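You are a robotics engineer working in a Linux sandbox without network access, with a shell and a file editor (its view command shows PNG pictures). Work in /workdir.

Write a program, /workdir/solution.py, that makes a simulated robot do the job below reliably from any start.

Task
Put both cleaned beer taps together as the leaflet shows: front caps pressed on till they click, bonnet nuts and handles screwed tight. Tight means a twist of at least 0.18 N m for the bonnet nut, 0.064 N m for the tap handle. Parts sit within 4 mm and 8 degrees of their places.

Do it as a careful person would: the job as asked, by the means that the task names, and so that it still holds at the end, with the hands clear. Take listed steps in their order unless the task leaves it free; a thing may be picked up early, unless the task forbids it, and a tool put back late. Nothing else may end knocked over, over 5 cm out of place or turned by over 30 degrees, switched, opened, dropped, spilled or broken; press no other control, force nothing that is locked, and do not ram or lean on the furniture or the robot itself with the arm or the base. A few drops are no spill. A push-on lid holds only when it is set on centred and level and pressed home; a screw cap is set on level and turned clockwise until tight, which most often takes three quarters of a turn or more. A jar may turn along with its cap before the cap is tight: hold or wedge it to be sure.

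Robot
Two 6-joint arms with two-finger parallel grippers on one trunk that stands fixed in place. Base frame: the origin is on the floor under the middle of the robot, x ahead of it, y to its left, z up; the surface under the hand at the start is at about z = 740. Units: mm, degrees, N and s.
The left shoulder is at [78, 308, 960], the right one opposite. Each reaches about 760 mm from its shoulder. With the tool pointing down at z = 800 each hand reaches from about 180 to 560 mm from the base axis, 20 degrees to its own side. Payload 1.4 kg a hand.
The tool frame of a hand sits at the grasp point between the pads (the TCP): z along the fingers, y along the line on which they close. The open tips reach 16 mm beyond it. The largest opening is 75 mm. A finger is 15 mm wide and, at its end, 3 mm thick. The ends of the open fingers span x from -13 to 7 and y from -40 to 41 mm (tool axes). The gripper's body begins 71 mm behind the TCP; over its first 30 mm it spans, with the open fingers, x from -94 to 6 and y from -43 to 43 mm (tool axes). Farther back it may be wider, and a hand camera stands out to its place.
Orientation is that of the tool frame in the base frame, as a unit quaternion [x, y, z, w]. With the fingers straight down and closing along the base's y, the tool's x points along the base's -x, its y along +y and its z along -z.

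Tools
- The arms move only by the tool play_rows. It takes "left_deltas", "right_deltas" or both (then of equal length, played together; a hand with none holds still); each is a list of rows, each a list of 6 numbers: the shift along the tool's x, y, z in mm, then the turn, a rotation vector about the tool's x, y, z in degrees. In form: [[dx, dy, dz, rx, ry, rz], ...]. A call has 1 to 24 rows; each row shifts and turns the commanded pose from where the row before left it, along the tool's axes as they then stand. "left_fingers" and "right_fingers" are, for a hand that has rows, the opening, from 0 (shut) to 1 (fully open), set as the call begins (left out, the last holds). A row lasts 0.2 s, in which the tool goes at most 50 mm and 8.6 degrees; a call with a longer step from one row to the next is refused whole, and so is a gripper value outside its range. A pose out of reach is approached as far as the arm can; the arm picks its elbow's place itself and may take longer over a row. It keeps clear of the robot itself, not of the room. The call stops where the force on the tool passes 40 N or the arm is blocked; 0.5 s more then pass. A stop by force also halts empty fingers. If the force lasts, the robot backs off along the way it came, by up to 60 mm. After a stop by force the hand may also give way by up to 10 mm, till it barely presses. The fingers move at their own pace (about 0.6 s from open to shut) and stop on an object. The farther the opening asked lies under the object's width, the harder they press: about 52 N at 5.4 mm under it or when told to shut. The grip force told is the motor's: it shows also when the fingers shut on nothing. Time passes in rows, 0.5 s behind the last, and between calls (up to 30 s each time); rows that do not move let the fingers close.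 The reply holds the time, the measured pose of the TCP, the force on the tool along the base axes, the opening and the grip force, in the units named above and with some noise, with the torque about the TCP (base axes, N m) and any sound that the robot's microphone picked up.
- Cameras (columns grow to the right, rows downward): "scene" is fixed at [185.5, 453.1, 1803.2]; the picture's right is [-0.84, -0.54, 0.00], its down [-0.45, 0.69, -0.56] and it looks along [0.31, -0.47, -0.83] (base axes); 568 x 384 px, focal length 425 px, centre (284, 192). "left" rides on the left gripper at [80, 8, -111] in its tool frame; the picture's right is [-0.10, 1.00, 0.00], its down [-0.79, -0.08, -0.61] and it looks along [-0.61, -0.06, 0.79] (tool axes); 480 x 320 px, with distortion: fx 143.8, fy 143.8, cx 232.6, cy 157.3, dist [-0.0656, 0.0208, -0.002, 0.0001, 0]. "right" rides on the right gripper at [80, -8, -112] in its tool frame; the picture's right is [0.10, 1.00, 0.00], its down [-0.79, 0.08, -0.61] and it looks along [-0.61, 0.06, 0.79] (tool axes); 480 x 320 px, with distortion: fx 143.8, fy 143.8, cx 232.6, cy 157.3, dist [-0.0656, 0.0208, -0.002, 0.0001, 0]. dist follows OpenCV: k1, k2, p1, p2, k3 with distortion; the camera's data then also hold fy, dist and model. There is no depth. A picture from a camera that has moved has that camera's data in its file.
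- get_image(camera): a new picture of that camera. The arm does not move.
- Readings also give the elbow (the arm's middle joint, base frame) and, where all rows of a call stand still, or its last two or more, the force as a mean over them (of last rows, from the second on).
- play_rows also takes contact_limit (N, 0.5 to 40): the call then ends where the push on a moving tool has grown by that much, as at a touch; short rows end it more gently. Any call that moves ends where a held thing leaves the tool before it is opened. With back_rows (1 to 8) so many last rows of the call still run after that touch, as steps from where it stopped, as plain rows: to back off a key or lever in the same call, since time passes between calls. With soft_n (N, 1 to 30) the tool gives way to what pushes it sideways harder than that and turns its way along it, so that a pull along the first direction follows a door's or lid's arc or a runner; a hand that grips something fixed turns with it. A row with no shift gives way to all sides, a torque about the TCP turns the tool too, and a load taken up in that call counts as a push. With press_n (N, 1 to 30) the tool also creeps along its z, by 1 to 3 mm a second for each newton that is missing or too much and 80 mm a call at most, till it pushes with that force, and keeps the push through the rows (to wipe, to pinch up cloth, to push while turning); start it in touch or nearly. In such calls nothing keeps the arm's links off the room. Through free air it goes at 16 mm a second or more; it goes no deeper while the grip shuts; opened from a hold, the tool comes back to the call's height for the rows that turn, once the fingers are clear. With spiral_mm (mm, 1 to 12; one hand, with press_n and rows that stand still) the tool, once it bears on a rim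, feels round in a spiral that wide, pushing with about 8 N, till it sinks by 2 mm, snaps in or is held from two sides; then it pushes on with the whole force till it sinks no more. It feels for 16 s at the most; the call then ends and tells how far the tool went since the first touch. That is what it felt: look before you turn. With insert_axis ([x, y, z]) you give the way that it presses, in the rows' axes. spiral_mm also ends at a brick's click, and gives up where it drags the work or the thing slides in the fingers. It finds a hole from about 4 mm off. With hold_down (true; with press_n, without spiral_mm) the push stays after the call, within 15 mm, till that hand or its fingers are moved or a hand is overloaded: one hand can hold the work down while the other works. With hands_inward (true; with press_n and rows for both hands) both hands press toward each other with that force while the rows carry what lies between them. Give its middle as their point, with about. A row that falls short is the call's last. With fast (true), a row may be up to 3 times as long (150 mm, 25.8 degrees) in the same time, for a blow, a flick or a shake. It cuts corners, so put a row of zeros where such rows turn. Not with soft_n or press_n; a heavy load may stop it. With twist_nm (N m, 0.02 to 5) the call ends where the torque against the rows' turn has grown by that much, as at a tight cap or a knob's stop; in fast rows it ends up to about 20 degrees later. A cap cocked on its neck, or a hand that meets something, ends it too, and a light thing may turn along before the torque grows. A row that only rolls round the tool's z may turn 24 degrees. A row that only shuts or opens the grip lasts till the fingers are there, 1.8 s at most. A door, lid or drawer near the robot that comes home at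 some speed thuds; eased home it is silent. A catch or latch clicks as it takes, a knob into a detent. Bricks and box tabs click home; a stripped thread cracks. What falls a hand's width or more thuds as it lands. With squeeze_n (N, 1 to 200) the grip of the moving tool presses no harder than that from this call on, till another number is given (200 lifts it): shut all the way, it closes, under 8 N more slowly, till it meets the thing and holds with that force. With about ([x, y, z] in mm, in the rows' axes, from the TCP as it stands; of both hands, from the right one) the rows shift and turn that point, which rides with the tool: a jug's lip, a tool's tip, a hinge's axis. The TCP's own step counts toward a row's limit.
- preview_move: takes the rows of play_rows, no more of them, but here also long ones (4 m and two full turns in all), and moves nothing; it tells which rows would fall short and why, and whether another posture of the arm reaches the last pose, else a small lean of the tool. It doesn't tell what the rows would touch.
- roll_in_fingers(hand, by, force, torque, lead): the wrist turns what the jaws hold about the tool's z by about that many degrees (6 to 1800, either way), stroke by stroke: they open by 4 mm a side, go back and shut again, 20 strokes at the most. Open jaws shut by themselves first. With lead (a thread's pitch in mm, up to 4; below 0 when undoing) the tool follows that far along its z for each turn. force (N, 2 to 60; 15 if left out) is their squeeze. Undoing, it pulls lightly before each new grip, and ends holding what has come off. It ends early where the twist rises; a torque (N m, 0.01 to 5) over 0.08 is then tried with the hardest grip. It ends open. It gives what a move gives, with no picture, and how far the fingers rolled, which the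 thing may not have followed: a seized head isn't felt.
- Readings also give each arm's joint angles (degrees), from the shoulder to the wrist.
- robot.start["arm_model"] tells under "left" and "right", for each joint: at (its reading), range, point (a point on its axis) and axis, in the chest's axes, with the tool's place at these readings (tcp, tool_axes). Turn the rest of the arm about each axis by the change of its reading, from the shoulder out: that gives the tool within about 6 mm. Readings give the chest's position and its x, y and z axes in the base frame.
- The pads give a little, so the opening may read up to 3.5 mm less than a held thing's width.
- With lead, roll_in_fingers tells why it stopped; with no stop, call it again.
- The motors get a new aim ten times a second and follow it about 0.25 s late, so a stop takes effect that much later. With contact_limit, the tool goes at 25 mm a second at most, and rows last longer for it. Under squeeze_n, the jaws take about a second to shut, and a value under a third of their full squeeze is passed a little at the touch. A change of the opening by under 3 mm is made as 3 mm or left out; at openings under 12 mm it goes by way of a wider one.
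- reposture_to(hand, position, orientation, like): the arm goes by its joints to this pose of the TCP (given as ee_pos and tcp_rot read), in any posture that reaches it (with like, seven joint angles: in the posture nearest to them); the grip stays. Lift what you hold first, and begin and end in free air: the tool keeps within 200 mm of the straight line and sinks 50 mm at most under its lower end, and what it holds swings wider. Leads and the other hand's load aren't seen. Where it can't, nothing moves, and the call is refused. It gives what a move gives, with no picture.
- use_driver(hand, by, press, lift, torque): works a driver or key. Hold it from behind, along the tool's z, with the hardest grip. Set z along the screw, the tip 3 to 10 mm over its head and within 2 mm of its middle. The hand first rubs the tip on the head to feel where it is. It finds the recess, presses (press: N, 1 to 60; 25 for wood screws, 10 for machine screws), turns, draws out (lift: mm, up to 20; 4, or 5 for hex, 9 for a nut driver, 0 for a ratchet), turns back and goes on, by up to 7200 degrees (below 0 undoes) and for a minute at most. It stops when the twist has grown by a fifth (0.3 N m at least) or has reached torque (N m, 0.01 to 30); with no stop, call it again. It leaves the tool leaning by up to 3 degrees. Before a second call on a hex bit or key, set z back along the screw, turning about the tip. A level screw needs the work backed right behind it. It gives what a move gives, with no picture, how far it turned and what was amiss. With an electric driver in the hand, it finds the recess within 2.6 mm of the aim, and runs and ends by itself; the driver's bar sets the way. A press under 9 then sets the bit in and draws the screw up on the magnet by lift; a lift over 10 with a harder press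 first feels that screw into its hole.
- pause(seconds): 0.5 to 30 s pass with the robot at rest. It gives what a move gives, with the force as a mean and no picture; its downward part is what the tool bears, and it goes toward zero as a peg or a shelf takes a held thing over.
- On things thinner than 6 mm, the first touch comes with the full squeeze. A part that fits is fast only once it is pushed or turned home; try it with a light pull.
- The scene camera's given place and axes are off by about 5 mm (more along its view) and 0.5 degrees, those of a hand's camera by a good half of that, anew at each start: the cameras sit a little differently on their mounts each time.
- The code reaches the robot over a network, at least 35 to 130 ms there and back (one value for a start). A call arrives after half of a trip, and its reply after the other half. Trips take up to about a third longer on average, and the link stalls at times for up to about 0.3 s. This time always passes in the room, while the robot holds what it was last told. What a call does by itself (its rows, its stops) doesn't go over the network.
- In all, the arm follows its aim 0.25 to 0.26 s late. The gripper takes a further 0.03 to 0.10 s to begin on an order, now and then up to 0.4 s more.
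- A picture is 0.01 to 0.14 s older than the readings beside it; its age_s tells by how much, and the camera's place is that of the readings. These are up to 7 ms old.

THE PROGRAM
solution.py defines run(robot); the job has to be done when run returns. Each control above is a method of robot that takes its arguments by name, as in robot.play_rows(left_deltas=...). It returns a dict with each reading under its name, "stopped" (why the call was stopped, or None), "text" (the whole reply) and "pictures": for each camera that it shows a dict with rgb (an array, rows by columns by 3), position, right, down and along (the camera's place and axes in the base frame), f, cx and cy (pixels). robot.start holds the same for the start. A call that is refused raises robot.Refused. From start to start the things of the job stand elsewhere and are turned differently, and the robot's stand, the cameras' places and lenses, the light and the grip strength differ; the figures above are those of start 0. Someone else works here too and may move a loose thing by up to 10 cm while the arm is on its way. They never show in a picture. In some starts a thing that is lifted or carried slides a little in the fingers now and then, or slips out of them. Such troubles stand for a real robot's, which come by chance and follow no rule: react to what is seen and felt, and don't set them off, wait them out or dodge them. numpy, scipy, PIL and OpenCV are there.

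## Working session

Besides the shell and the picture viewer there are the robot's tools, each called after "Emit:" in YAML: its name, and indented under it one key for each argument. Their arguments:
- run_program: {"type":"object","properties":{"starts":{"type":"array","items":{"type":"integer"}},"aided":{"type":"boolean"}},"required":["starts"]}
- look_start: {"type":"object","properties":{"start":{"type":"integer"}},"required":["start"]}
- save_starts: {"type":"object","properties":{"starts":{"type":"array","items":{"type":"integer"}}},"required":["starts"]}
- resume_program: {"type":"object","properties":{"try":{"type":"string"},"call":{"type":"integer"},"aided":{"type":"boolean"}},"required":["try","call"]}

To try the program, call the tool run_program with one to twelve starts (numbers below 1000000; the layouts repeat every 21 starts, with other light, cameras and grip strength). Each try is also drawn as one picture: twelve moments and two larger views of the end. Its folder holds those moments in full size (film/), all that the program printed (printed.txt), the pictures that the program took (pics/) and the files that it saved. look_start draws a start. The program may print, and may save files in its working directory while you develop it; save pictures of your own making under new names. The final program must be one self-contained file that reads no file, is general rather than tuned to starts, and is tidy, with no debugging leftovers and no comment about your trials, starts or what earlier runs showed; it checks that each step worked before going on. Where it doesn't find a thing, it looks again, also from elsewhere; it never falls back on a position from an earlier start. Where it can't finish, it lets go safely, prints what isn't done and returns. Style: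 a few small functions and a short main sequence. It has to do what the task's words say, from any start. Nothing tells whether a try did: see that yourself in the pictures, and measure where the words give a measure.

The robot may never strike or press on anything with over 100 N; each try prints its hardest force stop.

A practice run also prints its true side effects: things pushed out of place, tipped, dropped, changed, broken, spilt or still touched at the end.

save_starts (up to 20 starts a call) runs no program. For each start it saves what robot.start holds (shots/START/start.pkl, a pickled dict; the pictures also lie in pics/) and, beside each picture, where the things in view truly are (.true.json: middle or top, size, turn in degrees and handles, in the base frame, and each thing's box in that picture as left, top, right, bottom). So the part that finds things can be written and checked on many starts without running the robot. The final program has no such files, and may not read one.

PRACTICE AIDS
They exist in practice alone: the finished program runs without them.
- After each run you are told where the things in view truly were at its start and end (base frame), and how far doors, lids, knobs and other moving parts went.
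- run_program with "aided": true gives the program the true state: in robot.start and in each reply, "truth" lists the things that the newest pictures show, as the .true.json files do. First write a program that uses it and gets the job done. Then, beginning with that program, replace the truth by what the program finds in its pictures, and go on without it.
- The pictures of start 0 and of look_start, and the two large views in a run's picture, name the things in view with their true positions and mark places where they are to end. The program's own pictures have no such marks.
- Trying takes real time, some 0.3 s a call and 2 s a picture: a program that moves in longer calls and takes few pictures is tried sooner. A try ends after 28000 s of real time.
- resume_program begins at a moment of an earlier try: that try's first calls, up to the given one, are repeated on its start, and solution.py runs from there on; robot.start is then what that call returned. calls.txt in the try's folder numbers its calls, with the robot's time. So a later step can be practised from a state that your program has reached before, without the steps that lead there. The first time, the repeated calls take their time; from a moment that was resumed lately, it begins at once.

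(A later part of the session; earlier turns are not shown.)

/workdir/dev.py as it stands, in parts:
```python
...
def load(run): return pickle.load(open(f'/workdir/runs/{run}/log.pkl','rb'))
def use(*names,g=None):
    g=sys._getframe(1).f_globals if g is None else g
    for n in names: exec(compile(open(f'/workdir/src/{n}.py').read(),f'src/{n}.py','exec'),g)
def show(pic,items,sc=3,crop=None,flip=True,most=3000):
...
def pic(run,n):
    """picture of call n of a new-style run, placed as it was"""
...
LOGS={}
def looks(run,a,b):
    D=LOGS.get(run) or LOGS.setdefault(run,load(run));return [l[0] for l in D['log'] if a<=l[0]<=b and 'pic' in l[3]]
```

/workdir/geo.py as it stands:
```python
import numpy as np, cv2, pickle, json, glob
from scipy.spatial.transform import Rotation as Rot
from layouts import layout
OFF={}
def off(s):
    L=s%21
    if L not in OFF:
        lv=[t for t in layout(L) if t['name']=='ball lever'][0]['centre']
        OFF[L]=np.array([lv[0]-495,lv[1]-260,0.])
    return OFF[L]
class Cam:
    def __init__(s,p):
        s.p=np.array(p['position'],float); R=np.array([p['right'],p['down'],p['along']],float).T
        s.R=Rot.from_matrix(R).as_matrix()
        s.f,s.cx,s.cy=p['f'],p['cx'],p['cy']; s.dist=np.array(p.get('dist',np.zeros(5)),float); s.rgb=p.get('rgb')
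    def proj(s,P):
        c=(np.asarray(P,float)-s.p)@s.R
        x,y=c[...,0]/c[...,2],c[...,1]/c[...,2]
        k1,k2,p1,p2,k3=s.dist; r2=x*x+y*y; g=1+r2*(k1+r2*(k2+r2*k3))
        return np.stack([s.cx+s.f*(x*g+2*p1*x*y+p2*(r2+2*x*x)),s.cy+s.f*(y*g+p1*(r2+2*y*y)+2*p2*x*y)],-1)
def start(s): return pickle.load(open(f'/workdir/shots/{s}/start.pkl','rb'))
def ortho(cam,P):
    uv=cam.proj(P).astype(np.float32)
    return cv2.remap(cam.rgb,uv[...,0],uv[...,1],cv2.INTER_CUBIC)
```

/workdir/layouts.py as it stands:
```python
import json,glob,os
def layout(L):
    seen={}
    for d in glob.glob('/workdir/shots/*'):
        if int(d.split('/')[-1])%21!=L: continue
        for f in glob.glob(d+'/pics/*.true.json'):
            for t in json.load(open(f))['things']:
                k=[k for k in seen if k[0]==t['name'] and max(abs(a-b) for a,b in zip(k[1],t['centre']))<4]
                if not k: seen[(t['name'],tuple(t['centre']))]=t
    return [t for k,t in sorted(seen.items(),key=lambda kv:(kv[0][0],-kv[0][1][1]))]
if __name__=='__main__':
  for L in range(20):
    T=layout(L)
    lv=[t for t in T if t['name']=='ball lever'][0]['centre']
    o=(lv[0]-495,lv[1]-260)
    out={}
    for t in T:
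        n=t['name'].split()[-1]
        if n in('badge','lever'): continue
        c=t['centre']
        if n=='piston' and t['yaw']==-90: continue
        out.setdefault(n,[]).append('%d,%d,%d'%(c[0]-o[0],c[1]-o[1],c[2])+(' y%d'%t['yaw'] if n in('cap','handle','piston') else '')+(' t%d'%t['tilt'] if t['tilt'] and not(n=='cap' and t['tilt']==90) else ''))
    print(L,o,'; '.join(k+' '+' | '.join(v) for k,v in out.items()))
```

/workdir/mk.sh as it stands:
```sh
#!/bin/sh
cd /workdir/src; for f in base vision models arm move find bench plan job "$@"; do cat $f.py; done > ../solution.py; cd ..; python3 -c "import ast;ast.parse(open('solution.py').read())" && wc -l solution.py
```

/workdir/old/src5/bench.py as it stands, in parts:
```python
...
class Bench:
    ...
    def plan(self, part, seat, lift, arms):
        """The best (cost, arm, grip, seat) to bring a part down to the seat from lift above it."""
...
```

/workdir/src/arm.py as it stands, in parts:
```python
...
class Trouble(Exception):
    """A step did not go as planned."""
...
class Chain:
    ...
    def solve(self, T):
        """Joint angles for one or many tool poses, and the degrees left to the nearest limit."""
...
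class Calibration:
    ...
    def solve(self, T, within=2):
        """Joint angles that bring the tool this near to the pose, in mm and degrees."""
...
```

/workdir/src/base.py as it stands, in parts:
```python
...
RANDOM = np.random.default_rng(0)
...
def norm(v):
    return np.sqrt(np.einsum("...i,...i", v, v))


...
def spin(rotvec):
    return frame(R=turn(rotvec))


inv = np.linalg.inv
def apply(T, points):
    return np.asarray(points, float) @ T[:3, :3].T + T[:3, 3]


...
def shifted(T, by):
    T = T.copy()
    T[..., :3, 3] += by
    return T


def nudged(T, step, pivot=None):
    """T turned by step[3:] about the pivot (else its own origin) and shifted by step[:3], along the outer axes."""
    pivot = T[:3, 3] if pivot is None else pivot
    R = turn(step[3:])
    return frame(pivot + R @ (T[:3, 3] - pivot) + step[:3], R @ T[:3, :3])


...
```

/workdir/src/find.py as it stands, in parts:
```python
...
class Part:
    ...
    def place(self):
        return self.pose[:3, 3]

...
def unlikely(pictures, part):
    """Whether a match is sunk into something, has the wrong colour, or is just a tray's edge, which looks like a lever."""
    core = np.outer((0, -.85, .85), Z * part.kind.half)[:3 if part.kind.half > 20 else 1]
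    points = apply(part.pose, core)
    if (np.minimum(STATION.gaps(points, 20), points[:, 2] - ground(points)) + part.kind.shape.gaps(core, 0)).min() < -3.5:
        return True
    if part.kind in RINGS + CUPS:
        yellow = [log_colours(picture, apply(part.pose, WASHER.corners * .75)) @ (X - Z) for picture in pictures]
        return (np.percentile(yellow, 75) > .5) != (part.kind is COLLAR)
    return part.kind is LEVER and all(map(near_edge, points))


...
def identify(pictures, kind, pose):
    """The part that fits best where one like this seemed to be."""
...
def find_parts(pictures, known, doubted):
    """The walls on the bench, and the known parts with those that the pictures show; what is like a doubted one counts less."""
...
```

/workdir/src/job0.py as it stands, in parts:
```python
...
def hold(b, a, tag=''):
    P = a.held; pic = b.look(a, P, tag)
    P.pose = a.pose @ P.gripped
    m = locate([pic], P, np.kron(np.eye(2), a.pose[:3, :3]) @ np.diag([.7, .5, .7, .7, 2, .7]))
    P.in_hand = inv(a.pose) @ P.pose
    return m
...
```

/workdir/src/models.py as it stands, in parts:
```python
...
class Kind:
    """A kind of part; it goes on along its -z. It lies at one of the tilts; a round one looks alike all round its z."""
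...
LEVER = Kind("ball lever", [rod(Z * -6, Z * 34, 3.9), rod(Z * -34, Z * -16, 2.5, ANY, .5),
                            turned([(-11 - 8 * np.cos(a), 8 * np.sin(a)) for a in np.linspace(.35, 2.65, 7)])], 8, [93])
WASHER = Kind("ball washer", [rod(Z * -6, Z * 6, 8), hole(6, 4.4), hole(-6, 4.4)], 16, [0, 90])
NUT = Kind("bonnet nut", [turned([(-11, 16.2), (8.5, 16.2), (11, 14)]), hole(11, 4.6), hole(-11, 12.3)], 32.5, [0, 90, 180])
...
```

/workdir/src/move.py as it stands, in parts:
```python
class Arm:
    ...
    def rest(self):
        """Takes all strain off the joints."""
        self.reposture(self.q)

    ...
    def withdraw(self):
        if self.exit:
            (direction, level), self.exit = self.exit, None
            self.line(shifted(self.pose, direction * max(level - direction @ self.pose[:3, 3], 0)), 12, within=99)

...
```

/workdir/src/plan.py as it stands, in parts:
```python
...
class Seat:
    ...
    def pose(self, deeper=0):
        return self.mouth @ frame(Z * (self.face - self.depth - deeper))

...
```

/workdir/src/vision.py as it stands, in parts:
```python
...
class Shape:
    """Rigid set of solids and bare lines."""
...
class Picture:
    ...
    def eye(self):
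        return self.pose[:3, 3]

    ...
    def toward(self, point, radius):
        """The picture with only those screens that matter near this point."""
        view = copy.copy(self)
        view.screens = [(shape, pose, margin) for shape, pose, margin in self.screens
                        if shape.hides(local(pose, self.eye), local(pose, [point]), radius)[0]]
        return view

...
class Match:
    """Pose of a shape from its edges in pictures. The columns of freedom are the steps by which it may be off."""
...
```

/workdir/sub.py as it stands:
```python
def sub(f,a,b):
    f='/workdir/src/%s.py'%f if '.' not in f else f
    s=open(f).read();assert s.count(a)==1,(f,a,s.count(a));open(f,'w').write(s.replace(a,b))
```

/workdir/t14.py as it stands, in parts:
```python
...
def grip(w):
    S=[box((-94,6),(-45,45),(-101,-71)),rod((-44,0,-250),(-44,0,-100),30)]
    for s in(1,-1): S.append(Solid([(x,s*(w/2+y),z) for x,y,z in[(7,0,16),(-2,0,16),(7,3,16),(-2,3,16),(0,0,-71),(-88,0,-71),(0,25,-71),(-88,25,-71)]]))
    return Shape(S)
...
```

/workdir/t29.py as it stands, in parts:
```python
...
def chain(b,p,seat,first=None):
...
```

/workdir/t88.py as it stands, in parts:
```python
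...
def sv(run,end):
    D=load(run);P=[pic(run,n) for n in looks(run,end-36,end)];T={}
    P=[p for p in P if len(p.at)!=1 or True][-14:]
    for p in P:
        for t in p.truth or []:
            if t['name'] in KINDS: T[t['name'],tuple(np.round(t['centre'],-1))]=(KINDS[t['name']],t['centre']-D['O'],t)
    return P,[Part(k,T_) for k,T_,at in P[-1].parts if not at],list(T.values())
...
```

```bash
cd /workdir; export OMP_NUM_THREADS=1 OPENBLAS_NUM_THREADS=1; cat > e.py <<'E'
from sub import sub
sub('arm','''JOINTS = [0, 1, 3, 4, 5, 6]
''','''JOINTS = [0, 1, 3, 4, 5, 6]
FRONT = np.array([(0, 0, 16, 200), (86, 0, -120, 180), (-44, 0, -166, 195)])  # tips, camera, wrist, and the least x for each
''')
sub('arm','''        """Joint angles and their margins for many poses at once."""
        q, margin = self.chain.solve(inv(nudged(np.eye(4), self.x[self.BASE], self.chain.points[0])) @ inv(self.base) @ T)
        return q - self.x[self.ZERO], margin - 3
''','''        """Joint angles for many poses at once, and their margins to the joints' ends and to the robot's own front."""
        shoulder = self.chain.points[0]
        T = inv(nudged(np.eye(4), self.x[self.BASE], shoulder)) @ inv(self.base) @ T
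        q, margin = self.chain.solve(T)
        x, y, z = np.moveaxis(T[..., :3, :3] @ FRONT[:, :3].T + T[..., :3, 3:], -2, 0)
        room = np.maximum(x - FRONT[:, 3], np.minimum(y * np.sign(shoulder[1]) - 280, z - 900)).min(-1)
        return q - self.x[self.ZERO], np.minimum(margin - 3, room / 2)
''')
sub('move','''        if stopped:
            self.rest()
            raise Trouble(stopped)
''','''        if stopped or "out of reach" in self.reply["text"]:
            self.command = self.chain.pose(self.q)
            self.rest()
            raise Trouble(stopped or "the arm fell short")
''')
sub('bench','''        part = arm.held
        picture, pose''','''        part = arm.held
        if arm.width < 3:
            raise Trouble(f"the {part.kind.name} has slipped out")
        picture, pose''')
sub('plan','''            + ((q[..., 4] - 90) / 60) ** 2 + (q[..., 5] / 90) ** 2)''','''            + ((q[..., 4] - 90) / 60) ** 2 + (q[..., 5] / 90) ** 2 + (8 * poses[..., 0, 2].clip(None, 0)) ** 2)''')
sub('plan',''' + hold.cost + RANDOM.uniform(0, 3 * part.misses, len(poses))
''',''' + hold.cost
    cost += 4 * ((poses[:, None, :3, :3] * part.tried).sum((2, 3)) > 2.7).sum(1)
''')
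sub('find','''        self.in_hand, self.gripped, self.misses = None, None, 0
''','''        self.in_hand, self.gripped, self.misses, self.tried = None, None, 0, np.zeros((0, 3, 3))
''')
sub('job','''    part.pose = plan.pose
    arm.withdraw()
''','''    part.pose, part.tried = plan.pose, np.vstack([part.tried, [(plan.pose @ grip.tool)[:3, :3]]])
    arm.withdraw()
''')
sub('job','''    part.misses, arm.held = 0, part
''','''    part.misses, part.tried, arm.held = 0, part.tried[:0], part
''')
E
PYTHONPATH=. python3 e.py; (time python3 t29.py 14 0 1 2 3 4 5 6 7 8 9 > o1.txt) 2>&1 | grep real & python3 t29.py 14 10 11 12 13 14 15 16 17 18 19 > o2.txt; wait; cat o1.txt o2.txt | cut -c1-210
```

```text
real	1m5.944s
L0 4s
L1 4s
L2 4s
L3 8s
  CRAMPED left ball washer [34 86 12] [0.0 0.0 1.0] | 55 r g36 w16 [-19 3 23]y-8p40r-21F>y-48p40r-21F to [-205 0][0.0 0.0 1.0]t0
L4 12s
  CRAMPED left brass collar [139 28 6] [0.0 0.0 1.0] | 30 l g18 w20 [0 95 95]y-70p50r0>y-40p50r0 to [-160 0][0.0 0.0 1.0]t0
  right front cap [-152 -332 20] [-0.0 0.0 -1.0] | 23 r g5 w26.5 y91p35r-0F>y77p57r-20 to [-160 0][0.0 1.0 0.0]t0 | 5 l g3 w26.5 y-90p45r-0>y0p45r-0
L5 5s
L6 4s
L7 10s
  left tap handle [23 350 21] [-0.9 -0.4 0.1] | 20 l g2 w20 y23p47r0>y-45p47r0 to [-205 60][-0.7 0.7 0.1]t0 | 6 r g3 w20 y-45p32r-0F>y30p55r-0
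L8 4s
L9 8s
  CRAMPED right ball washer [47 -192 8] [-0.0 1.0 0.0] | 43 r g20 w12 y1p10r-0>y45p40r-0 to [-160 0][0.7 -0.7 0.0]t0
L10 5s
L11 5s
L12 4s
L13 5s
L14 5s
L15 4s
L16 5s
L17 5s
L18 11s
  left front cap [-147 330 20] [-0.0 0.0 -1.0] | 26 l g6 w26.5 y96p35r-0F>y-83p56r10 to [-205 -60][-0.0 -1.0 0.0]t0 | 5 r g2 w26.5 y90p45r0>y10p46r10
L19 10s
  CRAMPED left ball washer [-28 12 8] [-1.0 0.0 0.0] | 29 l g8 w16 y0p50r0>y90p18r0F to [-160 120][0.0 0.0 1.0]t-22
```

```bash
cd /workdir; export OMP_NUM_THREADS=1 OPENBLAS_NUM_THREADS=1; sed -i "s#open(f'/workdir/src/{n}.py')#open(f'/workdir/{__import__(\"os\").environ.get(\"SRC\",\"src\")}/{n}.py')#" dev.py; sed -i "s#{__import__(\"os\").environ.get(\"SRC\",\"src\")}#{SRC}#; 2a import os; SRC=os.environ.get('SRC','src')" dev.py; SRC=old/src11 python3 t29.py 14 3 4 7 > o1.txt & SRC=old/src11 python3 t29.py 14 9 18 19 > o2.txt; wait; cat o1.txt o2.txt | cut -c1-210; grep -h -A12 cramped runs/035_start{192,213,234,255,276,297}/dev.txt | grep -v 'stops so far\|survey' | cut -c1-130 | head -50
```

```text
L3 9s
  CRAMPED left ball washer [34 86 12] [0.0 0.0 1.0] | 54 r g36 w16 [-19 3 23]y-8p40r-21F>y-38p40r-21F to [-205 0][0.0 0.0 1.0]t0
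L4 12s
  CRAMPED left brass collar [139 28 6] [0.0 0.0 1.0] | 30 l g18 w20 [0 95 95]y-70p50r0>y-40p50r0 to [-160 0][0.0 0.0 1.0]t0
  right front cap [-152 -332 20] [-0.0 0.0 -1.0] | 23 r g4 w26.5 y111p35r0F>y77p57r-20 to [-160 0][0.0 1.0 0.0]t0 | 5 l g3 w26.5 y-90p45r-0>y0p45r-0
L7 10s
  left tap handle [23 350 21] [-0.9 -0.4 0.1] | 20 l g2 w20 y23p47r0>y-45p47r0 to [-205 60][-0.7 0.7 0.1]t0 | 6 r g3 w20 y-45p32r-0F>y30p55r-0
L9 9s
  CRAMPED right ball washer [47 -192 8] [-0.0 1.0 0.0] | 43 r g20 w12 y1p10r-0>y45p40r-0 to [-205 60][0.7 -0.7 0.0]t0
L18 12s
  left front cap [-147 330 20] [-0.0 0.0 -1.0] | 25 l g5 w26.5 y126p35r0F>y-83p56r10 to [-205 -60][-0.0 -1.0 0.0]t0 | 5 r g2 w26.5 y90p45r0>y10p46r10
L19 10s
  CRAMPED left ball washer [-28 12 8] [-1.0 0.0 0.0] | 29 l g8 w16 y0p50r0>y110p18r0F to [-160 120][0.0 0.0 1.0]t-22
34 54s cramped ball washer[34 85 12]
34 54s   inspect ball washer sure [34.4 85.2 11.9] [-0.00 -0.00 1.00] 0.57 T[34 85 12]y96t0
52 109s   grasp 14.1 [34.4 86.3 23.2]
54 111s   picked [34.4 85.2 11.9] T[22 87 37]y106t19 Gerr [-0.2 0.0 4.0 0.0 0.8 -0.0]
56 118s    OFF [-0.3 -1.6 -0.5] tilt 18 0.65
58 121s    OFF [-1.6 -1.2 -0.1] tilt 20 0.66
63 127s   put down y-32p39r-21F [-205 0 6] [0.0 0.0 1.0]
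66 136s END
--
34 54s cramped ball washer[34 85 12]
34 54s   inspect ball washer sure [34.4 85.1 11.9] [0.01 -0.00 1.00] 0.57 T[-89 -62 6]y-149t0
52 100s   grasp 14.1 [35.1 84.9 25.1]
54 102s   picked [34.3 83.7 11.6] T[-89 -62 6]y-149t0 Gerr [-1.8 0.0 5.4 -0.0 0.7 0.0]
56 109s    OFF [-0.2 -1.6 -0.2] tilt 19 0.58
58 112s    OFF [-1.4 -1.1 -0.7] tilt 18 0.68
63 118s   put down y-36p40r-22F [-205 0 6] [0.0 0.0 1.0]
66 128s END
--
34 54s cramped ball washer[35 85 12]
34 54s   inspect ball washer sure [34.7 84.8 11.6] [-0.01 0.01 1.00] 0.51 T[34 85 12]y96t0
53 111s   grasp 14.2 [33.2 86.0 22.0]
55 113s   picked [35.2 85.7 12.0] T[21 85 38]y103t16 Gerr [-0.0 0.0 3.9 -0.0 0.7 -0.0]
57 120s    SLID [2.4 -0.7 1.6 0.1 0.0 0.0] [-204.0 -4.9 36.3] T[-203 -4 37]y72t16
57 120s    OFF [-0.1 -1.5 -0.4] tilt 15 0.57
59 123s    OFF [-0.7 -1.0 0.4] tilt 16 0.52
64 130s   put down y-31p39r-22F [-205 0 6] [0.0 0.0 1.0]
67 139s END
--
34 56s cramped ball washer[35 86 12]
34 56s   inspect ball washer sure [34.7 85.7 12.0] [-0.00 0.01 1.00] 0.52 T[-89 -62 6]y-149t0
54 105s   grasp 14.4 [34.6 85.2 23.4]
56 107s   picked [35.3 85.6 12.1] T[-89 -62 6]y-149t0 Gerr [-1.2 0.0 4.4 0.0 0.5 0.0]
58 114s    OFF [-0.6 -1.0 0.7] tilt 10 0.59
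60 117s    OFF [-1.1 -1.5 1.1] tilt 11 0.61
65 124s   put down y-37p40r-21F [-205 0 6] [0.0 0.0 1.0]
68 133s END
--
34 54s cramped ball washer[35 86 12]
34 54s   inspect ball washer sure [34.7 85.6 12.1] [-0.00 0.01 1.00] 0.46 T[34 85 12]y96t0
52 108s   grasp 14.8 [33.2 85.4 22.7]
54 110s   picked [34.7 85.5 12.1] T[20 90 34]y96t3 Gerr [-0.7 0.0 4.5 0.0 1.0 0.0]
63 126s   put down y-37p39r-21F [-205 0 6] [0.0 0.0 1.0]
66 135s END
--
34 54s cramped ball washer[34 85 12]
34 54s   inspect ball washer sure [34.2 84.8 11.9] [-0.00 0.01 1.00] 0.49 T[34 85 12]y96t0
52 109s TROUBLE the fingers missed the part 0.00 [0.0 0.0 0.0]
56 114s cramped ball washer[33 86 12]
56 114s   inspect ball washer sure [33.3 85.6 12.0] [0.00 0.01 1.00] 0.49 T[42 84 12]y83t0
72 138s TROUBLE the fingers missed the part 0.00 [0.0 0.0 0.0]
```

```bash
cd /workdir; export OMP_NUM_THREADS=1 OPENBLAS_NUM_THREADS=1; sed -n '/^class Match/,$p' src/vision.py; cat > t100.py <<'E'
from dev import *
import re
use('base','vision','models','arm','move','find')
BALL=Shape(LEVER.shape.solids[2:])
out=[]
for f in sorted(glob.glob('runs/03[46]_*/dev.txt'))[int(sys.argv[1])::2]:
    run=f.split('/')[1]
    for l in open(f):
        m=re.match(r'(\d+) \d+s +inspect ball lever (\w+) \[(.*?)\] \[(.*?)\] (\S+) T.*?\[(.*?)\]',l)
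        if not m: continue
        n=int(m.group(1));c,z,t=(np.array(m.group(i).split(),float) for i in (3,4,6))
        if c[2]>35 or norm(z[:2])<.5: continue
        P=[pic(run,k) for k in looks(run,n-14,n)[-3:]];P=[p for p in P if len(p.at)==1]
        pose=shifted(spin(Z*(np.degrees(np.arctan2(z[1],z[0]))+180))@spin(-Y*93),c)
        if not P: continue
        unlikely=lambda *a:False
        p=identify(P,LEVER,pose);b=Match([q.toward(p.place,50) for q in P],BALL,p.pose,np.eye(6)*.01)
        pts=apply(p.pose,np.outer((0,-.85,.85),Z*34))
        out.append(f'{"TRUE" if norm(p.place-t)<6 else "near" if norm(p.place-t)<25 else "----"} {p.support:.2f}/{b.support:.2f}/e{sum(map(near_edge,pts))}')
    LOGS.clear()
print(*sorted(out),sep='  ')
E
python3 t100.py 0 > o1.txt & python3 t100.py 1 > o2.txt; wait; cat o1.txt o2.txt
```

```text
class Match:
    """Pose of a shape from its edges in pictures. The columns of freedom are the steps by which it may be off."""

    def __init__(self, pictures, shape, pose, freedom, pivot=None, most=700, limits=(24, 5, 1.5)):
        self.pose, self.step, self.support, self.seen, self.score = pose, np.zeros(6), 0, 0, 0
        self.information = np.zeros((6, 6))
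        pivot = pose[:3, 3] if pivot is None else pivot
        x = np.zeros(freedom.shape[1])
        for limit in limits:
            views = [(p,) + p.outline(shape, self.pose, most / len(pictures) * (.6 if limit > 5 else 1)) for p in pictures]
            views = [v for v in views if len(v[1])]
            if not views:
                return
            J = np.vstack([self.shifts(p, points, uv, normals, pivot + self.step[:3]) for p, points, uv, normals, *_ in views])
            A = J @ freedom
            spread = np.percentile(norm(A), 80)
            reach = np.clip(np.ceil(3 * spread), 1.5, limit)
            offsets, strengths = map(np.vstack, zip(*[p.edges_across(uv, normals, cues, reach) for p, _, uv, normals, cues, _ in views]))
            trust = np.concatenate([v[-1] for v in views])
            self.seen = trust.sum()
            trust = trust * min(.5, 100 / trust.sum())
            seeds = x + RANDOM.normal(size=(1 + int(8 * reach) * (limit > 5), len(x))) * 1.2
            seeds[0] = x
            widths = np.r_[np.geomspace(max(reach / 4, .6), .6, 8), .5, .5]
            x, self.score, weight = align(A, offsets + (A @ x)[:, None], strengths, trust, seeds, widths)
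            self.step = freedom @ x
            self.pose = nudged(pose, self.step, pivot)
        self.information = J.T @ (J * weight[:, None]) / .5 ** 2
        self.support = weight.sum() / trust.sum()
        self.views, self.weight = views, weight / trust

    @staticmethod
    def shifts(picture, points, uv, normals, pivot):
        """How far each edge point moves along its normal for a unit step of the shape."""
        slope = ((picture.pixels(points + .05 * np.eye(3)[:, None]) - uv) * normals).sum(2).T / .05
        return np.c_[slope, np.radians(np.cross(points - pivot, slope))]


---- 0.00/0.00/e1  ---- 0.00/0.40/e0  ---- 0.00/0.40/e0  ---- 0.00/0.40/e0  ---- 0.00/0.40/e0  ---- 0.00/0.40/e0  ---- 0.00/0.40/e0  ---- 0.00/0.40/e0  ---- 0.41/0.15/e3  ---- 0.41/0.22/e2  ---- 0.43/0.18/e3  ---- 0.44/0.27/e2  ---- 0.48/0.22/e3  TRUE 0.46/0.35/e0  TRUE 0.48/0.33/e1  TRUE 0.48/0.36/e0  TRUE 0.48/0.37/e1  TRUE 0.49/0.35/e0  TRUE 0.50/0.38/e0  TRUE 0.52/0.42/e0  TRUE 0.53/0.36/e0  TRUE 0.54/0.52/e0  TRUE 0.57/0.45/e0  near 0.32/0.25/e1  near 0.33/0.27/e0  near 0.43/0.33/e3
---- 0.04/0.04/e0  ---- 0.16/0.17/e0  ---- 0.16/0.21/e0  ---- 0.29/0.19/e2  ---- 0.30/0.17/e3  ---- 0.33/0.14/e3  ---- 0.34/0.16/e3  ---- 0.35/0.15/e2  ---- 0.36/0.11/e2  ---- 0.36/0.14/e2  ---- 0.36/0.16/e3  ---- 0.37/0.10/e0  ---- 0.37/0.11/e3  ---- 0.38/0.10/e3  ---- 0.38/0.12/e3  ---- 0.39/0.12/e3  ---- 0.39/0.14/e2  ---- 0.40/0.19/e3  ---- 0.42/0.15/e3  ---- 0.42/0.17/e3  ---- 0.50/0.14/e0  TRUE 0.35/0.25/e1  TRUE 0.38/0.22/e0  TRUE 0.38/0.27/e0  TRUE 0.39/0.24/e0  TRUE 0.39/0.27/e0  TRUE 0.39/0.31/e0  TRUE 0.40/0.28/e0  TRUE 0.41/0.27/e0  TRUE 0.43/0.27/e0  TRUE 0.43/0.32/e0  TRUE 0.43/0.34/e1  TRUE 0.44/0.34/e0  TRUE 0.45/0.11/e0  TRUE 0.47/0.31/e0  TRUE 0.47/0.38/e0  TRUE 0.48/0.30/e0  TRUE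 0.48/0.38/e0  TRUE 0.48/0.48/e0  TRUE 0.51/0.37/e0  TRUE 0.53/0.36/e0  TRUE 0.56/0.37/e0  near 0.51/0.31/e0  near 0.64/0.39/e0
```

```bash
cd /workdir; export OMP_NUM_THREADS=1 OPENBLAS_NUM_THREADS=1; cat > e.py <<'E'
from sub import sub
sub('find','''    return part.kind is LEVER and all(map(near_edge, points))''','''    return part.kind is LEVER and sum(map(near_edge, points)) > 1 and Match(pictures, BALL, part.pose, np.eye(6) / 100).support < .29''')
sub('models','''WASHER = Kind(''','''BALL = Shape(LEVER.shape.solids[2:])
WASHER = Kind(''')
E
PYTHONPATH=. python3 e.py; cat > t101.py <<'E'
from t88 import *
for run,ins,end in eval(sys.argv[1]):
    P,known,T=sv(run,end);N=[pic(run,k) for k in looks(run,ins-14,ins)[-3:]];D=load(run)
    tru=[(c.round()) for k,c,t in T if k is LEVER and c[2]<40]
    for Q in (P,P+N):
        for p in Q: p.screens=[s for s in p.screens if s[2]!=1 or s is p.screens[0]]
        t=time.time();w,parts=find_parts(Q,known,[])
        print(run,len(Q),tru,[(p.place.round(),round(p.support,2)) for p in parts if p.kind is LEVER and p.place[2]<40],round(time.time()-t))
E
python3 t101.py "[('036_start181',801,839),('036_start181',845,877)]" & python3 t101.py "[('036_start181',728,764),('036_start181',845,919)]"; wait
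```

```text
036_start181 14 [array([ -27., -104.,    7.])] [(array([ -27., -105.,    9.]), np.float64(0.53))] 15
036_start181 17 [array([ -27., -104.,    7.])] [(array([ -27., -104.,    7.]), np.float64(0.42))] 17
036_start181 14 [array([ -17., -108.,    7.])] [(array([ 40., 244.,  15.]), np.float64(0.53))] 22
036_start181 17 [array([ -17., -108.,    7.])] [(array([ 36., 265.,  15.]), np.float64(0.43))] 21
036_start181 14 [array([ -17., -108.,    7.])] [(array([ -15., -108.,    5.]), np.float64(0.43))] 38
036_start181 17 [array([ -17., -108.,    7.])] [(array([  57., -240.,    3.]), np.float64(0.57))] 37
036_start181 14 [array([ -17., -108.,    7.])] [(array([ -18., -110.,    8.]), np.float64(0.5))] 15
036_start181 17 [array([ -17., -108.,    7.])] [] 22
```

```bash
cd /workdir; ./mk.sh aid && python3 -c "import solution" && grep -c . solution.py
```

```text
1738 solution.py
1437
```

Emit:
run_program:
  starts: [315,318,319,320,322,323,324,326,327,331,333,334]
  aided: true

```text
start 315: the program ran to its end; ended at 2051 s after 1297 calls; force stops 0; side effects: none; picture: runs/037_start315/film.png
truly, at the start (base frame, mm): valve piston middle [425.0, 260.0, 767.0], turned -90.0 degrees; ball lever middle [495.0, 260.0, 788.0], turned -90.0 degrees; brass collar middle [399.0, 56.0, 746.0], turned -64.0 degrees; beer badge middle [567.0, 160.0, 787.0], turned -90.0 degrees; valve piston middle [425.0, -340.0, 767.0], turned -90.0 degrees; ball lever middle [495.0, -340.0, 788.0], turned -90.0 degrees; brass collar middle [415.0, -527.0, 746.0], turned -25.0 degrees; water badge middle [567.0, -440.0, 787.0], turned -90.0 degrees; front cap middle [446.0, 134.0, 763.0], turned -105.0 degrees; bonnet nut middle [520.0, 188.0, 761.0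], turned -57.0 degrees; tap handle middle [567.0, 260.0, 797.0], turned -90.0 degrees; front cap middle [478.0, -395.0, 763.0], turned -74.0 degrees; bonnet nut middle [499.0, -456.0, 761.0], turned -151.0 degrees; tap handle middle [583.0, -319.0, 761.0], turned 31.0 degrees
truly, at the end (base frame, mm): brass collar middle [555.0, -43.0, 886.0], turned -84.0 degrees; beer badge middle [610.0, 12.0, 887.0], turned -91.0 degrees; brass collar middle [555.0, -158.0, 886.0], turned 26.0 degrees; water badge middle [610.0, -212.0, 887.0], turned -90.0 degrees; front cap middle [523.0, -42.0, 840.0], turned -90.0 degrees; bonnet nut middle [555.0, -42.0, 869.0], turned -96.0 degrees; tap handle middle [554.0, -42.0, 940.0], turned -121.0 degrees; front cap middle [523.0, -158.0, 840.0], turned -90.0 degrees; bonnet nut middle [555.0, -158.0, 869.0], turned -129.0 degrees; tap handle middle [555.0, -158.0, 940.0], turned 128.0 degrees
real 2719 cpu 68

start 318: the program ran to its end; ended at 1826 s after 1001 calls; force stops 0; side effects: none; picture: runs/037_start318/film.png
truly, at the start (base frame, mm): valve piston middle [372.0, 360.0, 767.0], turned -90.0 degrees; ball lever middle [445.0, 360.0, 788.0], turned -90.0 degrees; ball washer middle [539.0, 85.0, 752.0], turned 96.0 degrees; beer badge middle [517.0, 260.0, 787.0], turned -90.0 degrees; valve piston middle [375.0, -240.0, 767.0], turned -90.0 degrees; ball lever middle [445.0, -240.0, 788.0], turned -90.0 degrees; ball washer middle [416.0, -62.0, 746.0], turned -149.0 degrees; brass collar middle [332.0, -279.0, 756.0], turned -93.0 degrees; water badge middle [517.0, -340.0, 787.0], turned -90.0 degrees; front cap middle [420.0, 312.0, 763.0], turned -85.0 degrees; bonnet nut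 middle [410.0, 243.0, 761.0], turned -88.0 degrees; tap handle middle [499.0, 315.0, 761.0], turned -97.0 degrees; front cap middle [377.0, -326.0, 763.0], turned -60.0 degrees; bonnet nut middle [465.0, -292.0, 761.0], turned -127.0 degrees; tap handle middle [517.0, -240.0, 797.0], turned -90.0 degrees
truly, at the end (base frame, mm): ball lever middle [505.0, -58.0, 870.0], turned -90.0 degrees; ball washer middle [546.0, 86.0, 752.0], turned 111.0 degrees; brass collar middle [504.0, 58.0, 886.0], turned 165.0 degrees; beer badge middle [517.0, 260.0, 787.0], turned -90.0 degrees; brass collar middle [332.0, -279.0, 756.0], turned -93.0 degrees; water badge middle [517.0, -340.0, 787.0], turned -90.0 degrees; bonnet nut middle [505.0, 58.0, 869.0], turned -129.0 degrees; tap handle middle [505.0, 58.0, 940.0], turned 151.0 degrees; front cap middle [473.0, -58.0, 840.0], turned -90.0 degrees; bonnet nut middle [465.0, -292.0, 761.0], turned -127.0 degrees; tap handle middle [517.0, -240.0, 797.0], turned -90.0 degrees
Trouble: the fingers missed the part
Trouble: no way to take the ball washer
Trouble: no way to take the ball washer
Trouble: no way to take the ball washer
Trouble: no way to take the ball washer
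Trouble: no way to take the ball washer
Trouble: no way to take the ball washer
Trouble: no way to take the ball washer
Trouble: no way to take the ball washer
Trouble: the ball lever is not where it was
Trouble: no way to take the ball washer
Trouble: no way to take the ball washer
Trouble: no way to take the ball washer
Trouble: no way to take the ball washer
Trouble: no way to take the ball washer
Trouble: no way to take the ball washer
Trouble: no way to take the ball washer
Trouble: no way to take the ball washer
Trouble: no way to take the ball washer
NOT DONE right ball washer
real 2344 cpu 226

start 319: the program ran to its end; ended at 2477 s after 1486 calls; force stops 0; side effects: none; picture: runs/037_start319/film.png
truly, at the start (base frame, mm): valve piston middle [375.0, 410.0, 767.0], turned -90.0 degrees; ball lever middle [445.0, 410.0, 788.0], turned -90.0 degrees; ball washer middle [345.0, 352.0, 756.0], turned -72.0 degrees; brass collar middle [644.0, 78.0, 746.0], turned -4.0 degrees; beer badge middle [517.0, 310.0, 787.0], turned -90.0 degrees; valve piston middle [375.0, -190.0, 767.0], turned -90.0 degrees; ball lever middle [445.0, -190.0, 788.0], turned -90.0 degrees; ball washer middle [571.0, -121.0, 746.0], turned 29.0 degrees; brass collar middle [613.0, -229.0, 746.0], turned 78.0 degrees; water badge middle [517.0, -290.0, 787.0], turned -90.0 degrees; front cap middle [382.0, 350.0, 768.0], turned -90.0 degrees; bonnet nut middle [381.0, 301.0, 761.0], turned -101.0 degrees; tap handle middle [436.0, 333.0, 761.0], turned -91.0 degrees; front cap middle [353.0, -282.0, 760.0], turned 11.0 degrees; bonnet nut middle [476.0, -318.0, 761.0], turned -66.0 degrees; tap handle middle [498.0, -227.0, 761.0], turned 87.0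 degrees
truly, at the end (base frame, mm): brass collar middle [505.0, 108.0, 886.0], turned 23.0 degrees; beer badge middle [558.0, 162.0, 888.0], turned -90.0 degrees; brass collar middle [505.0, -8.0, 886.0], turned 107.0 degrees; water badge middle [560.0, -62.0, 887.0], turned -91.0 degrees; front cap middle [473.0, 108.0, 840.0], turned -90.0 degrees; bonnet nut middle [505.0, 108.0, 869.0], turned -142.0 degrees; tap handle middle [505.0, 108.0, 940.0], turned 158.0 degrees; front cap middle [473.0, -8.0, 840.0], turned -90.0 degrees; bonnet nut middle [505.0, -8.0, 869.0], turned -43.0 degrees; tap handle middle [505.0, -8.0, 940.0], turned 145.0 degrees
Trouble: the piston is not where it was
Trouble: the piston is not at its stop
Trouble: the ball washer is not where it was
real 3418 cpu 188

start 320: the program ran to its end; ended at 1843 s after 1179 calls; force stops 0; side effects: none; picture: runs/037_start320/film.png
truly, at the start (base frame, mm): valve piston middle [375.0, 310.0, 767.0], turned -90.0 degrees; ball lever middle [445.0, 310.0, 788.0], turned -90.0 degrees; ball washer middle [418.0, 51.0, 746.0], turned 60.0 degrees; brass collar middle [379.0, -34.0, 746.0], turned -75.0 degrees; beer badge middle [517.0, 210.0, 787.0], turned -90.0 degrees; valve piston middle [375.0, -290.0, 767.0], turned -90.0 degrees; ball lever middle [445.0, -290.0, 788.0], turned -90.0 degrees; ball washer middle [528.0, -476.0, 746.0], turned -15.0 degrees; brass collar middle [278.0, -358.0, 746.0], turned 21.0 degrees; water badge middle [517.0, -390.0, 787.0], turned -90.0 degrees; front cap middle [373.0, 225.0, 763.0], turned -111.0 degrees; bonnet nut middle [443.0, 199.0, 761.0], turned 32.0 degrees; tap handle middle [517.0, 310.0, 797.0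], turned -90.0 degrees; front cap middle [431.0, -390.0, 763.0], turned -106.0 degrees; bonnet nut middle [451.0, -338.0, 761.0], turned 83.0 degrees; tap handle middle [517.0, -290.0, 797.0], turned -90.0 degrees
truly, at the end (base frame, mm): brass collar middle [504.0, 8.0, 886.0], turned -54.0 degrees; beer badge middle [560.0, 62.0, 887.0], turned -90.0 degrees; brass collar middle [505.0, -108.0, 886.0], turned 112.0 degrees; water badge middle [560.0, -162.0, 887.0], turned -91.0 degrees; front cap middle [473.0, 8.0, 840.0], turned -90.0 degrees; bonnet nut middle [505.0, 8.0, 869.0], turned 2.0 degrees; tap handle middle [505.0, 8.0, 940.0], turned -120.0 degrees; front cap middle [473.0, -108.0, 840.0], turned -90.0 degrees; bonnet nut middle [505.0, -108.0, 869.0], turned 97.0 degrees; tap handle middle [505.0, -108.0, 940.0], turned -69.0 degrees
real 2606 cpu 78

start 322: the program ran to its end; ended at 2535 s after 1552 calls; force stops 0; side effects: none; picture: runs/037_start322/film.png
truly, at the start (base frame, mm): valve piston middle [425.0, 260.0, 767.0], turned -90.0 degrees; ball lever middle [495.0, 260.0, 788.0], turned -90.0 degrees; brass collar middle [448.0, -26.0, 746.0], turned 169.0 degrees; beer badge middle [567.0, 160.0, 787.0], turned -90.0 degrees; valve piston middle [425.0, -340.0, 767.0], turned -90.0 degrees; ball lever middle [495.0, -340.0, 788.0], turned -90.0 degrees; ball washer middle [325.0, -545.0, 746.0], turned -141.0 degrees; brass collar middle [447.0, -158.0, 746.0], turned -122.0 degrees; water badge middle [567.0, -440.0, 787.0], turned -90.0 degrees; front cap middle [422.0, 154.0, 764.0], turned 66.0 degrees; bonnet nut middle [483.0, 176.0, 761.0], turned 1.0 degrees; tap handle middle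 [578.0, 250.0, 761.0], turned 113.0 degrees; front cap middle [489.0, -382.0, 763.0], turned -103.0 degrees; bonnet nut middle [478.0, -446.0, 761.0], turned -89.0 degrees; tap handle middle [578.0, -367.0, 761.0], turned -104.0 degrees
truly, at the end (base frame, mm): brass collar middle [554.0, -43.0, 886.0], turned 161.0 degrees; beer badge middle [610.0, 12.0, 887.0], turned -91.0 degrees; brass collar middle [555.0, -158.0, 886.0], turned -121.0 degrees; water badge middle [610.0, -212.0, 887.0], turned -90.0 degrees; front cap middle [523.0, -42.0, 840.0], turned 90.0 degrees; bonnet nut middle [555.0, -42.0, 869.0], turned -41.0 degrees; tap handle middle [555.0, -42.0, 940.0], turned -110.0 degrees; front cap middle [523.0, -158.0, 840.0], turned -90.0 degrees; bonnet nut middle [555.0, -158.0, 869.0], turned -70.0 degrees; tap handle middle [554.0, -158.0, 940.0], turned 113.0 degrees
Trouble: the ball washer is not where it was
real 3443 cpu 135

start 323: the program ran to its end; ended at 2080 s after 1300 calls; force stops 0; side effects: none; picture: runs/037_start323/film.png
truly, at the start (base frame, mm): valve piston middle [375.0, 360.0, 767.0], turned -90.0 degrees; ball lever middle [445.0, 360.0, 788.0], turned -90.0 degrees; brass collar middle [424.0, 440.0, 746.0], turned 24.0 degrees; beer badge middle [517.0, 260.0, 787.0], turned -90.0 degrees; valve piston middle [375.0, -239.0, 767.0], turned -87.0 degrees; ball lever middle [445.0, -240.0, 788.0], turned -90.0 degrees; brass collar middle [604.0, -282.0, 746.0], turned 122.0 degrees; water badge middle [517.0, -340.0, 787.0], turned -90.0 degrees; front cap middle [451.0, 239.0, 763.0], turned -120.0 degrees; bonnet nut middle [438.0, 290.0, 761.0], turned -92.0 degrees; tap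 handle middle [486.0, 336.0, 761.0], turned -93.0 degrees; front cap middle [411.0, -256.0, 763.0], turned 76.0 degrees; bonnet nut middle [423.0, -349.0, 761.0], turned -79.0 degrees; tap handle middle [507.0, -274.0, 761.0], turned 33.0 degrees
truly, at the end (base frame, mm): brass collar middle [505.0, 58.0, 886.0], turned -25.0 degrees; beer badge middle [558.0, 112.0, 888.0], turned -90.0 degrees; brass collar middle [505.0, -58.0, 886.0], turned 140.0 degrees; water badge middle [560.0, -112.0, 887.0], turned -91.0 degrees; front cap middle [473.0, 58.0, 840.0], turned -90.0 degrees; bonnet nut middle [505.0, 58.0, 869.0], turned -142.0 degrees; tap handle middle [505.0, 58.0, 940.0], turned 143.0 degrees; front cap middle [473.0, -58.0, 840.0], turned 90.0 degrees; bonnet nut middle [505.0, -58.0, 869.0], turned -58.0 degrees; tap handle middle [505.0, -58.0, 940.0], turned 137.0 degrees
real 2791 cpu 96

start 324: the program ran to its end; ended at 2310 s after 1455 calls; force stops 0; side effects: none; picture: runs/037_start324/film.png
truly, at the start (base frame, mm): valve piston middle [375.0, 260.0, 767.0], turned -90.0 degrees; ball lever middle [445.0, 260.0, 788.0], turned -90.0 degrees; ball washer middle [459.0, -42.0, 746.0], turned 1.0 degrees; brass collar middle [443.0, -6.0, 746.0], turned -164.0 degrees; beer badge middle [517.0, 160.0, 787.0], turned -90.0 degrees; valve piston middle [375.0, -340.0, 767.0], turned -90.0 degrees; ball lever middle [445.0, -340.0, 788.0], turned -90.0 degrees; brass collar middle [589.0, -390.0, 746.0], turned 140.0 degrees; water badge middle [517.0, -440.0, 787.0], turned -90.0 degrees; front cap middle [426.0, 203.0, 763.0], turned -102.0 degrees; bonnet nut middle [421.0, 148.0, 761.0], turned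 11.0 degrees; tap handle middle [537.0, 234.0, 761.0], turned 69.0 degrees; front cap middle [366.0, -441.0, 763.0], turned -88.0 degrees; bonnet nut middle [442.0, -420.0, 761.0], turned -72.0 degrees; tap handle middle [517.0, -340.0, 797.0], turned -90.0 degrees
truly, at the end (base frame, mm): brass collar middle [505.0, -43.0, 886.0], turned -164.0 degrees; beer badge middle [560.0, 12.0, 887.0], turned -91.0 degrees; brass collar middle [504.0, -158.0, 886.0], turned 143.0 degrees; water badge middle [558.0, -212.0, 888.0], turned -90.0 degrees; front cap middle [472.0, -42.0, 840.0], turned -90.0 degrees; bonnet nut middle [505.0, -42.0, 869.0], turned -27.0 degrees; tap handle middle [505.0, -42.0, 940.0], turned 93.0 degrees; front cap middle [473.0, -158.0, 840.0], turned -90.0 degrees; bonnet nut middle [505.0, -158.0, 869.0], turned -46.0 degrees; tap handle middle [504.0, -158.0, 940.0], turned -69.0 degrees
Trouble: the piston is not at its stop
real 3433 cpu 100

start 326: the program ran to its end; ended at 2071 s after 1354 calls; force stops 0; side effects: none; picture: runs/037_start326/film.png
truly, at the start (base frame, mm): valve piston middle [375.0, 310.0, 767.0], turned -90.0 degrees; ball lever middle [445.0, 310.0, 788.0], turned -90.0 degrees; brass collar middle [399.0, 31.0, 746.0], turned 15.0 degrees; beer badge middle [517.0, 210.0, 787.0], turned -90.0 degrees; valve piston middle [375.0, -290.0, 767.0], turned -90.0 degrees; ball lever middle [445.0, -290.0, 788.0], turned -90.0 degrees; ball washer middle [415.0, -474.0, 746.0], turned 71.0 degrees; brass collar middle [284.0, -322.0, 746.0], turned 44.0 degrees; water badge middle [517.0, -390.0, 787.0], turned -90.0 degrees; front cap middle [378.0, 197.0, 763.0], turned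 -112.0 degrees; bonnet nut middle [451.0, 209.0, 761.0], turned 86.0 degrees; tap handle middle [528.0, 281.0, 761.0], turned -105.0 degrees; front cap middle [378.0, -374.0, 763.0], turned -108.0 degrees; bonnet nut middle [445.0, -377.0, 761.0], turned 88.0 degrees; tap handle middle [500.0, -272.0, 761.0], turned 126.0 degrees
truly, at the end (base frame, mm): brass collar middle [505.0, 7.0, 886.0], turned 24.0 degrees; beer badge middle [560.0, 62.0, 887.0], turned -90.0 degrees; brass collar middle [505.0, -109.0, 886.0], turned 85.0 degrees; water badge middle [560.0, -162.0, 887.0], turned -90.0 degrees; front cap middle [473.0, 8.0, 840.0], turned -90.0 degrees; bonnet nut middle [505.0, 8.0, 869.0], turned 48.0 degrees; tap handle middle [505.0, 8.0, 940.0], turned -161.0 degrees; front cap middle [473.0, -108.0, 840.0], turned -90.0 degrees; bonnet nut middle [505.0, -108.0, 869.0], turned 99.0 degrees; tap handle middle [505.0, -108.0, 940.0], turned 144.0 degrees
Trouble: the piston is not at its stop
real 2847 cpu 84

start 327: the program ran to its end; ended at 2084 s after 1277 calls; force stops 0; side effects: none; picture: runs/037_start327/film.png
truly, at the start (base frame, mm): valve piston middle [375.0, 310.0, 767.0], turned -90.0 degrees; ball lever middle [445.0, 310.0, 788.0], turned -90.0 degrees; brass collar middle [674.0, 248.0, 746.0], turned 92.0 degrees; beer badge middle [517.0, 210.0, 787.0], turned -90.0 degrees; valve piston middle [375.0, -290.0, 767.0], turned -90.0 degrees; ball lever middle [445.0, -290.0, 788.0], turned -90.0 degrees; ball washer middle [429.0, -174.0, 746.0], turned 48.0 degrees; brass collar middle [279.0, -182.0, 746.0], turned 164.0 degrees; water badge middle [517.0, -390.0, 787.0], turned -90.0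 degrees; front cap middle [387.0, 219.0, 763.0], turned -80.0 degrees; bonnet nut middle [453.0, 224.0, 761.0], turned -76.0 degrees; tap handle middle [502.0, 319.0, 761.0], turned -126.0 degrees; front cap middle [484.0, -339.0, 763.0], turned -102.0 degrees; bonnet nut middle [436.0, -399.0, 761.0], turned -60.0 degrees; tap handle middle [517.0, -290.0, 797.0], turned -90.0 degrees
truly, at the end (base frame, mm): brass collar middle [505.0, 8.0, 886.0], turned 64.0 degrees; beer badge middle [560.0, 62.0, 887.0], turned -89.0 degrees; brass collar middle [505.0, -109.0, 886.0], turned -155.0 degrees; water badge middle [560.0, -162.0, 887.0], turned -91.0 degrees; front cap middle [473.0, 8.0, 840.0], turned -90.0 degrees; bonnet nut middle [505.0, 8.0, 869.0], turned -121.0 degrees; tap handle middle [505.0, 8.0, 940.0], turned -177.0 degrees; front cap middle [473.0, -108.0, 840.0], turned -90.0 degrees; bonnet nut middle [505.0, -108.0, 869.0], turned -38.0 degrees; tap handle middle [505.0, -108.0, 940.0], turned -72.0 degrees
Trouble: stopped in row 6 (left hand): the held thing left the tool; the commanded pose is now the measured one
real 2750 cpu 83

start 331: the program ran to its end; ended at 2211 s after 1331 calls; force stops 0; side effects: none; picture: runs/037_start331/film.png
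truly, at the start (base frame, mm): valve piston middle [375.0, 310.0, 767.0], turned -90.0 degrees; ball lever middle [445.0, 310.0, 788.0], turned -90.0 degrees; brass collar middle [369.0, 43.0, 746.0], turned 7.0 degrees; beer badge middle [517.0, 210.0, 787.0], turned -90.0 degrees; valve piston middle [375.0, -290.0, 767.0], turned -90.0 degrees; ball lever middle [445.0, -290.0, 788.0], turned -90.0 degrees; ball washer middle [459.0, -122.0, 746.0], turned 26.0 degrees; brass collar middle [513.0, -447.0, 756.0], turned 170.0 degrees; water badge middle [517.0, -390.0, 787.0], turned -90.0 degrees; front cap middle [375.0, 220.0, 763.0], turned -82.0 degrees; bonnet nut middle [457.0, 180.0, 761.0], turned 1.0 degrees; tap handle middle [500.0, 300.0, 761.0], turned 100.0 degrees; front cap middle [408.0, -341.0, 763.0], turned -91.0 degrees; bonnet nut middle [389.0, -404.0, 761.0], turned -105.0 degrees; tap handle middle [514.0, -333.0, 761.0], turned 142.0 degrees
truly, at the end (base frame, mm): brass collar middle [505.0, 8.0, 886.0], turned -13.0 degrees; beer badge middle [560.0, 62.0, 887.0], turned -90.0 degrees; brass collar middle [505.0, -108.0, 886.0], turned -170.0 degrees; water badge middle [560.0, -163.0, 887.0], turned -91.0 degrees; front cap middle [473.0, 8.0, 840.0], turned -90.0 degrees; bonnet nut middle [505.0, 8.0, 869.0], turned -28.0 degrees; tap handle middle [505.0, 8.0, 940.0], turned 141.0 degrees; front cap middle [473.0, -108.0, 840.0], turned -90.0 degrees; bonnet nut middle [505.0, -108.0, 869.0], turned -80.0 degrees; tap handle middle [505.0, -109.0, 940.0], turned 170.0 degrees
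Trouble: the ball washer is not where it was
real 3170 cpu 102

start 333: the program ran to its end; ended at 2015 s after 1258 calls; force stops 0; side effects: none; picture: runs/037_start333/film.png
truly, at the start (base frame, mm): valve piston middle [375.0, 410.0, 767.0], turned -91.0 degrees; ball lever middle [445.0, 410.0, 788.0], turned -90.0 degrees; ball washer middle [288.0, 302.0, 746.0], turned 132.0 degrees; beer badge middle [517.0, 310.0, 787.0], turned -90.0 degrees; valve piston middle [375.0, -190.0, 767.0], turned -90.0 degrees; ball lever middle [445.0, -190.0, 788.0], turned -90.0 degrees; ball washer middle [312.0, 115.0, 746.0], turned 176.0 degrees; brass collar middle [424.0, -55.0, 746.0], turned -2.0 degrees; water badge middle [517.0, -290.0, 787.0], turned -90.0 degrees; front cap middle [358.0, 380.0, 760.0], turned -164.0 degrees; bonnet nut middle [455.0, 347.0, 761.0], turned 141.0 degrees; tap handle middle [517.0, 410.0, 797.0], turned -90.0 degrees; front cap middle [376.0, -283.0, 763.0], turned -75.0 degrees; bonnet nut middle [465.0, -248.0, 761.0], turned -32.0 degrees; tap handle middle [517.0, -190.0, 797.0], turned -90.0 degrees
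truly, at the end (base frame, mm): brass collar middle [505.0, 108.0, 886.0], turned -178.0 degrees; beer badge middle [560.0, 162.0, 887.0], turned -90.0 degrees; brass collar middle [505.0, -9.0, 886.0], turned 10.0 degrees; water badge middle [560.0, -62.0, 887.0], turned -89.0 degrees; front cap middle [473.0, 108.0, 840.0], turned 90.0 degrees; bonnet nut middle [505.0, 108.0, 869.0], turned 96.0 degrees; tap handle middle [505.0, 108.0, 940.0], turned -121.0 degrees; front cap middle [473.0, -8.0, 840.0], turned -90.0 degrees; bonnet nut middle [505.0, -8.0, 869.0], turned -29.0 degrees; tap handle middle [505.0, -8.0, 940.0], turned -70.0 degrees
real 2750 cpu 74

start 334: the program ran to its end; ended at 2278 s after 1410 calls; force stops 0; side effects: none; picture: runs/037_start334/film.png
truly, at the start (base frame, mm): valve piston middle [375.0, 359.0, 767.0], turned -69.0 degrees; ball lever middle [445.0, 360.0, 788.0], turned -90.0 degrees; ball washer middle [307.0, 52.0, 746.0], turned 107.0 degrees; brass collar middle [427.0, 147.0, 746.0], turned -158.0 degrees; beer badge middle [517.0, 260.0, 787.0], turned -90.0 degrees; valve piston middle [375.0, -240.0, 767.0], turned -90.0 degrees; ball lever middle [445.0, -240.0, 788.0], turned -90.0 degrees; ball washer middle [477.0, 12.0, 748.0], turned -90.0 degrees; brass collar middle [317.0, -113.0, 746.0], turned -104.0 degrees; water badge middle [517.0, -340.0, 787.0], turned -90.0 degrees; front cap middle [393.0, 249.0, 763.0], turned -91.0 degrees; bonnet nut middle [455.0, 288.0, 761.0], turned -116.0 degrees; tap handle middle [517.0, 360.0, 797.0], turned -90.0 degrees; front cap middle [393.0, -299.0, 768.0], turned -83.0 degrees; bonnet nut middle [442.0, -349.0, 761.0],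 turned -91.0 degrees; tap handle middle [539.0, -271.0, 761.0], turned -109.0 degrees
truly, at the end (base frame, mm): brass collar middle [504.0, 58.0, 886.0], turned -167.0 degrees; beer badge middle [560.0, 112.0, 887.0], turned -89.0 degrees; brass collar middle [505.0, -59.0, 886.0], turned -74.0 degrees; water badge middle [560.0, -112.0, 887.0], turned -91.0 degrees; front cap middle [473.0, 58.0, 840.0], turned -90.0 degrees; bonnet nut middle [505.0, 58.0, 869.0], turned -165.0 degrees; tap handle middle [505.0, 58.0, 940.0], turned -132.0 degrees; front cap middle [473.0, -58.0, 840.0], turned -90.0 degrees; bonnet nut middle [505.0, -58.0, 869.0], turned -73.0 degrees; tap handle middle [505.0, -58.0, 940.0], turned -176.0 degrees
Trouble: the ball washer is not where it was
Trouble: the ball washer is not where it seemed to be
Trouble: the piston is not at its stop
Trouble: the ball washer is not where it was
Trouble: the ball washer is not where it was
real 3221 cpu 108
```

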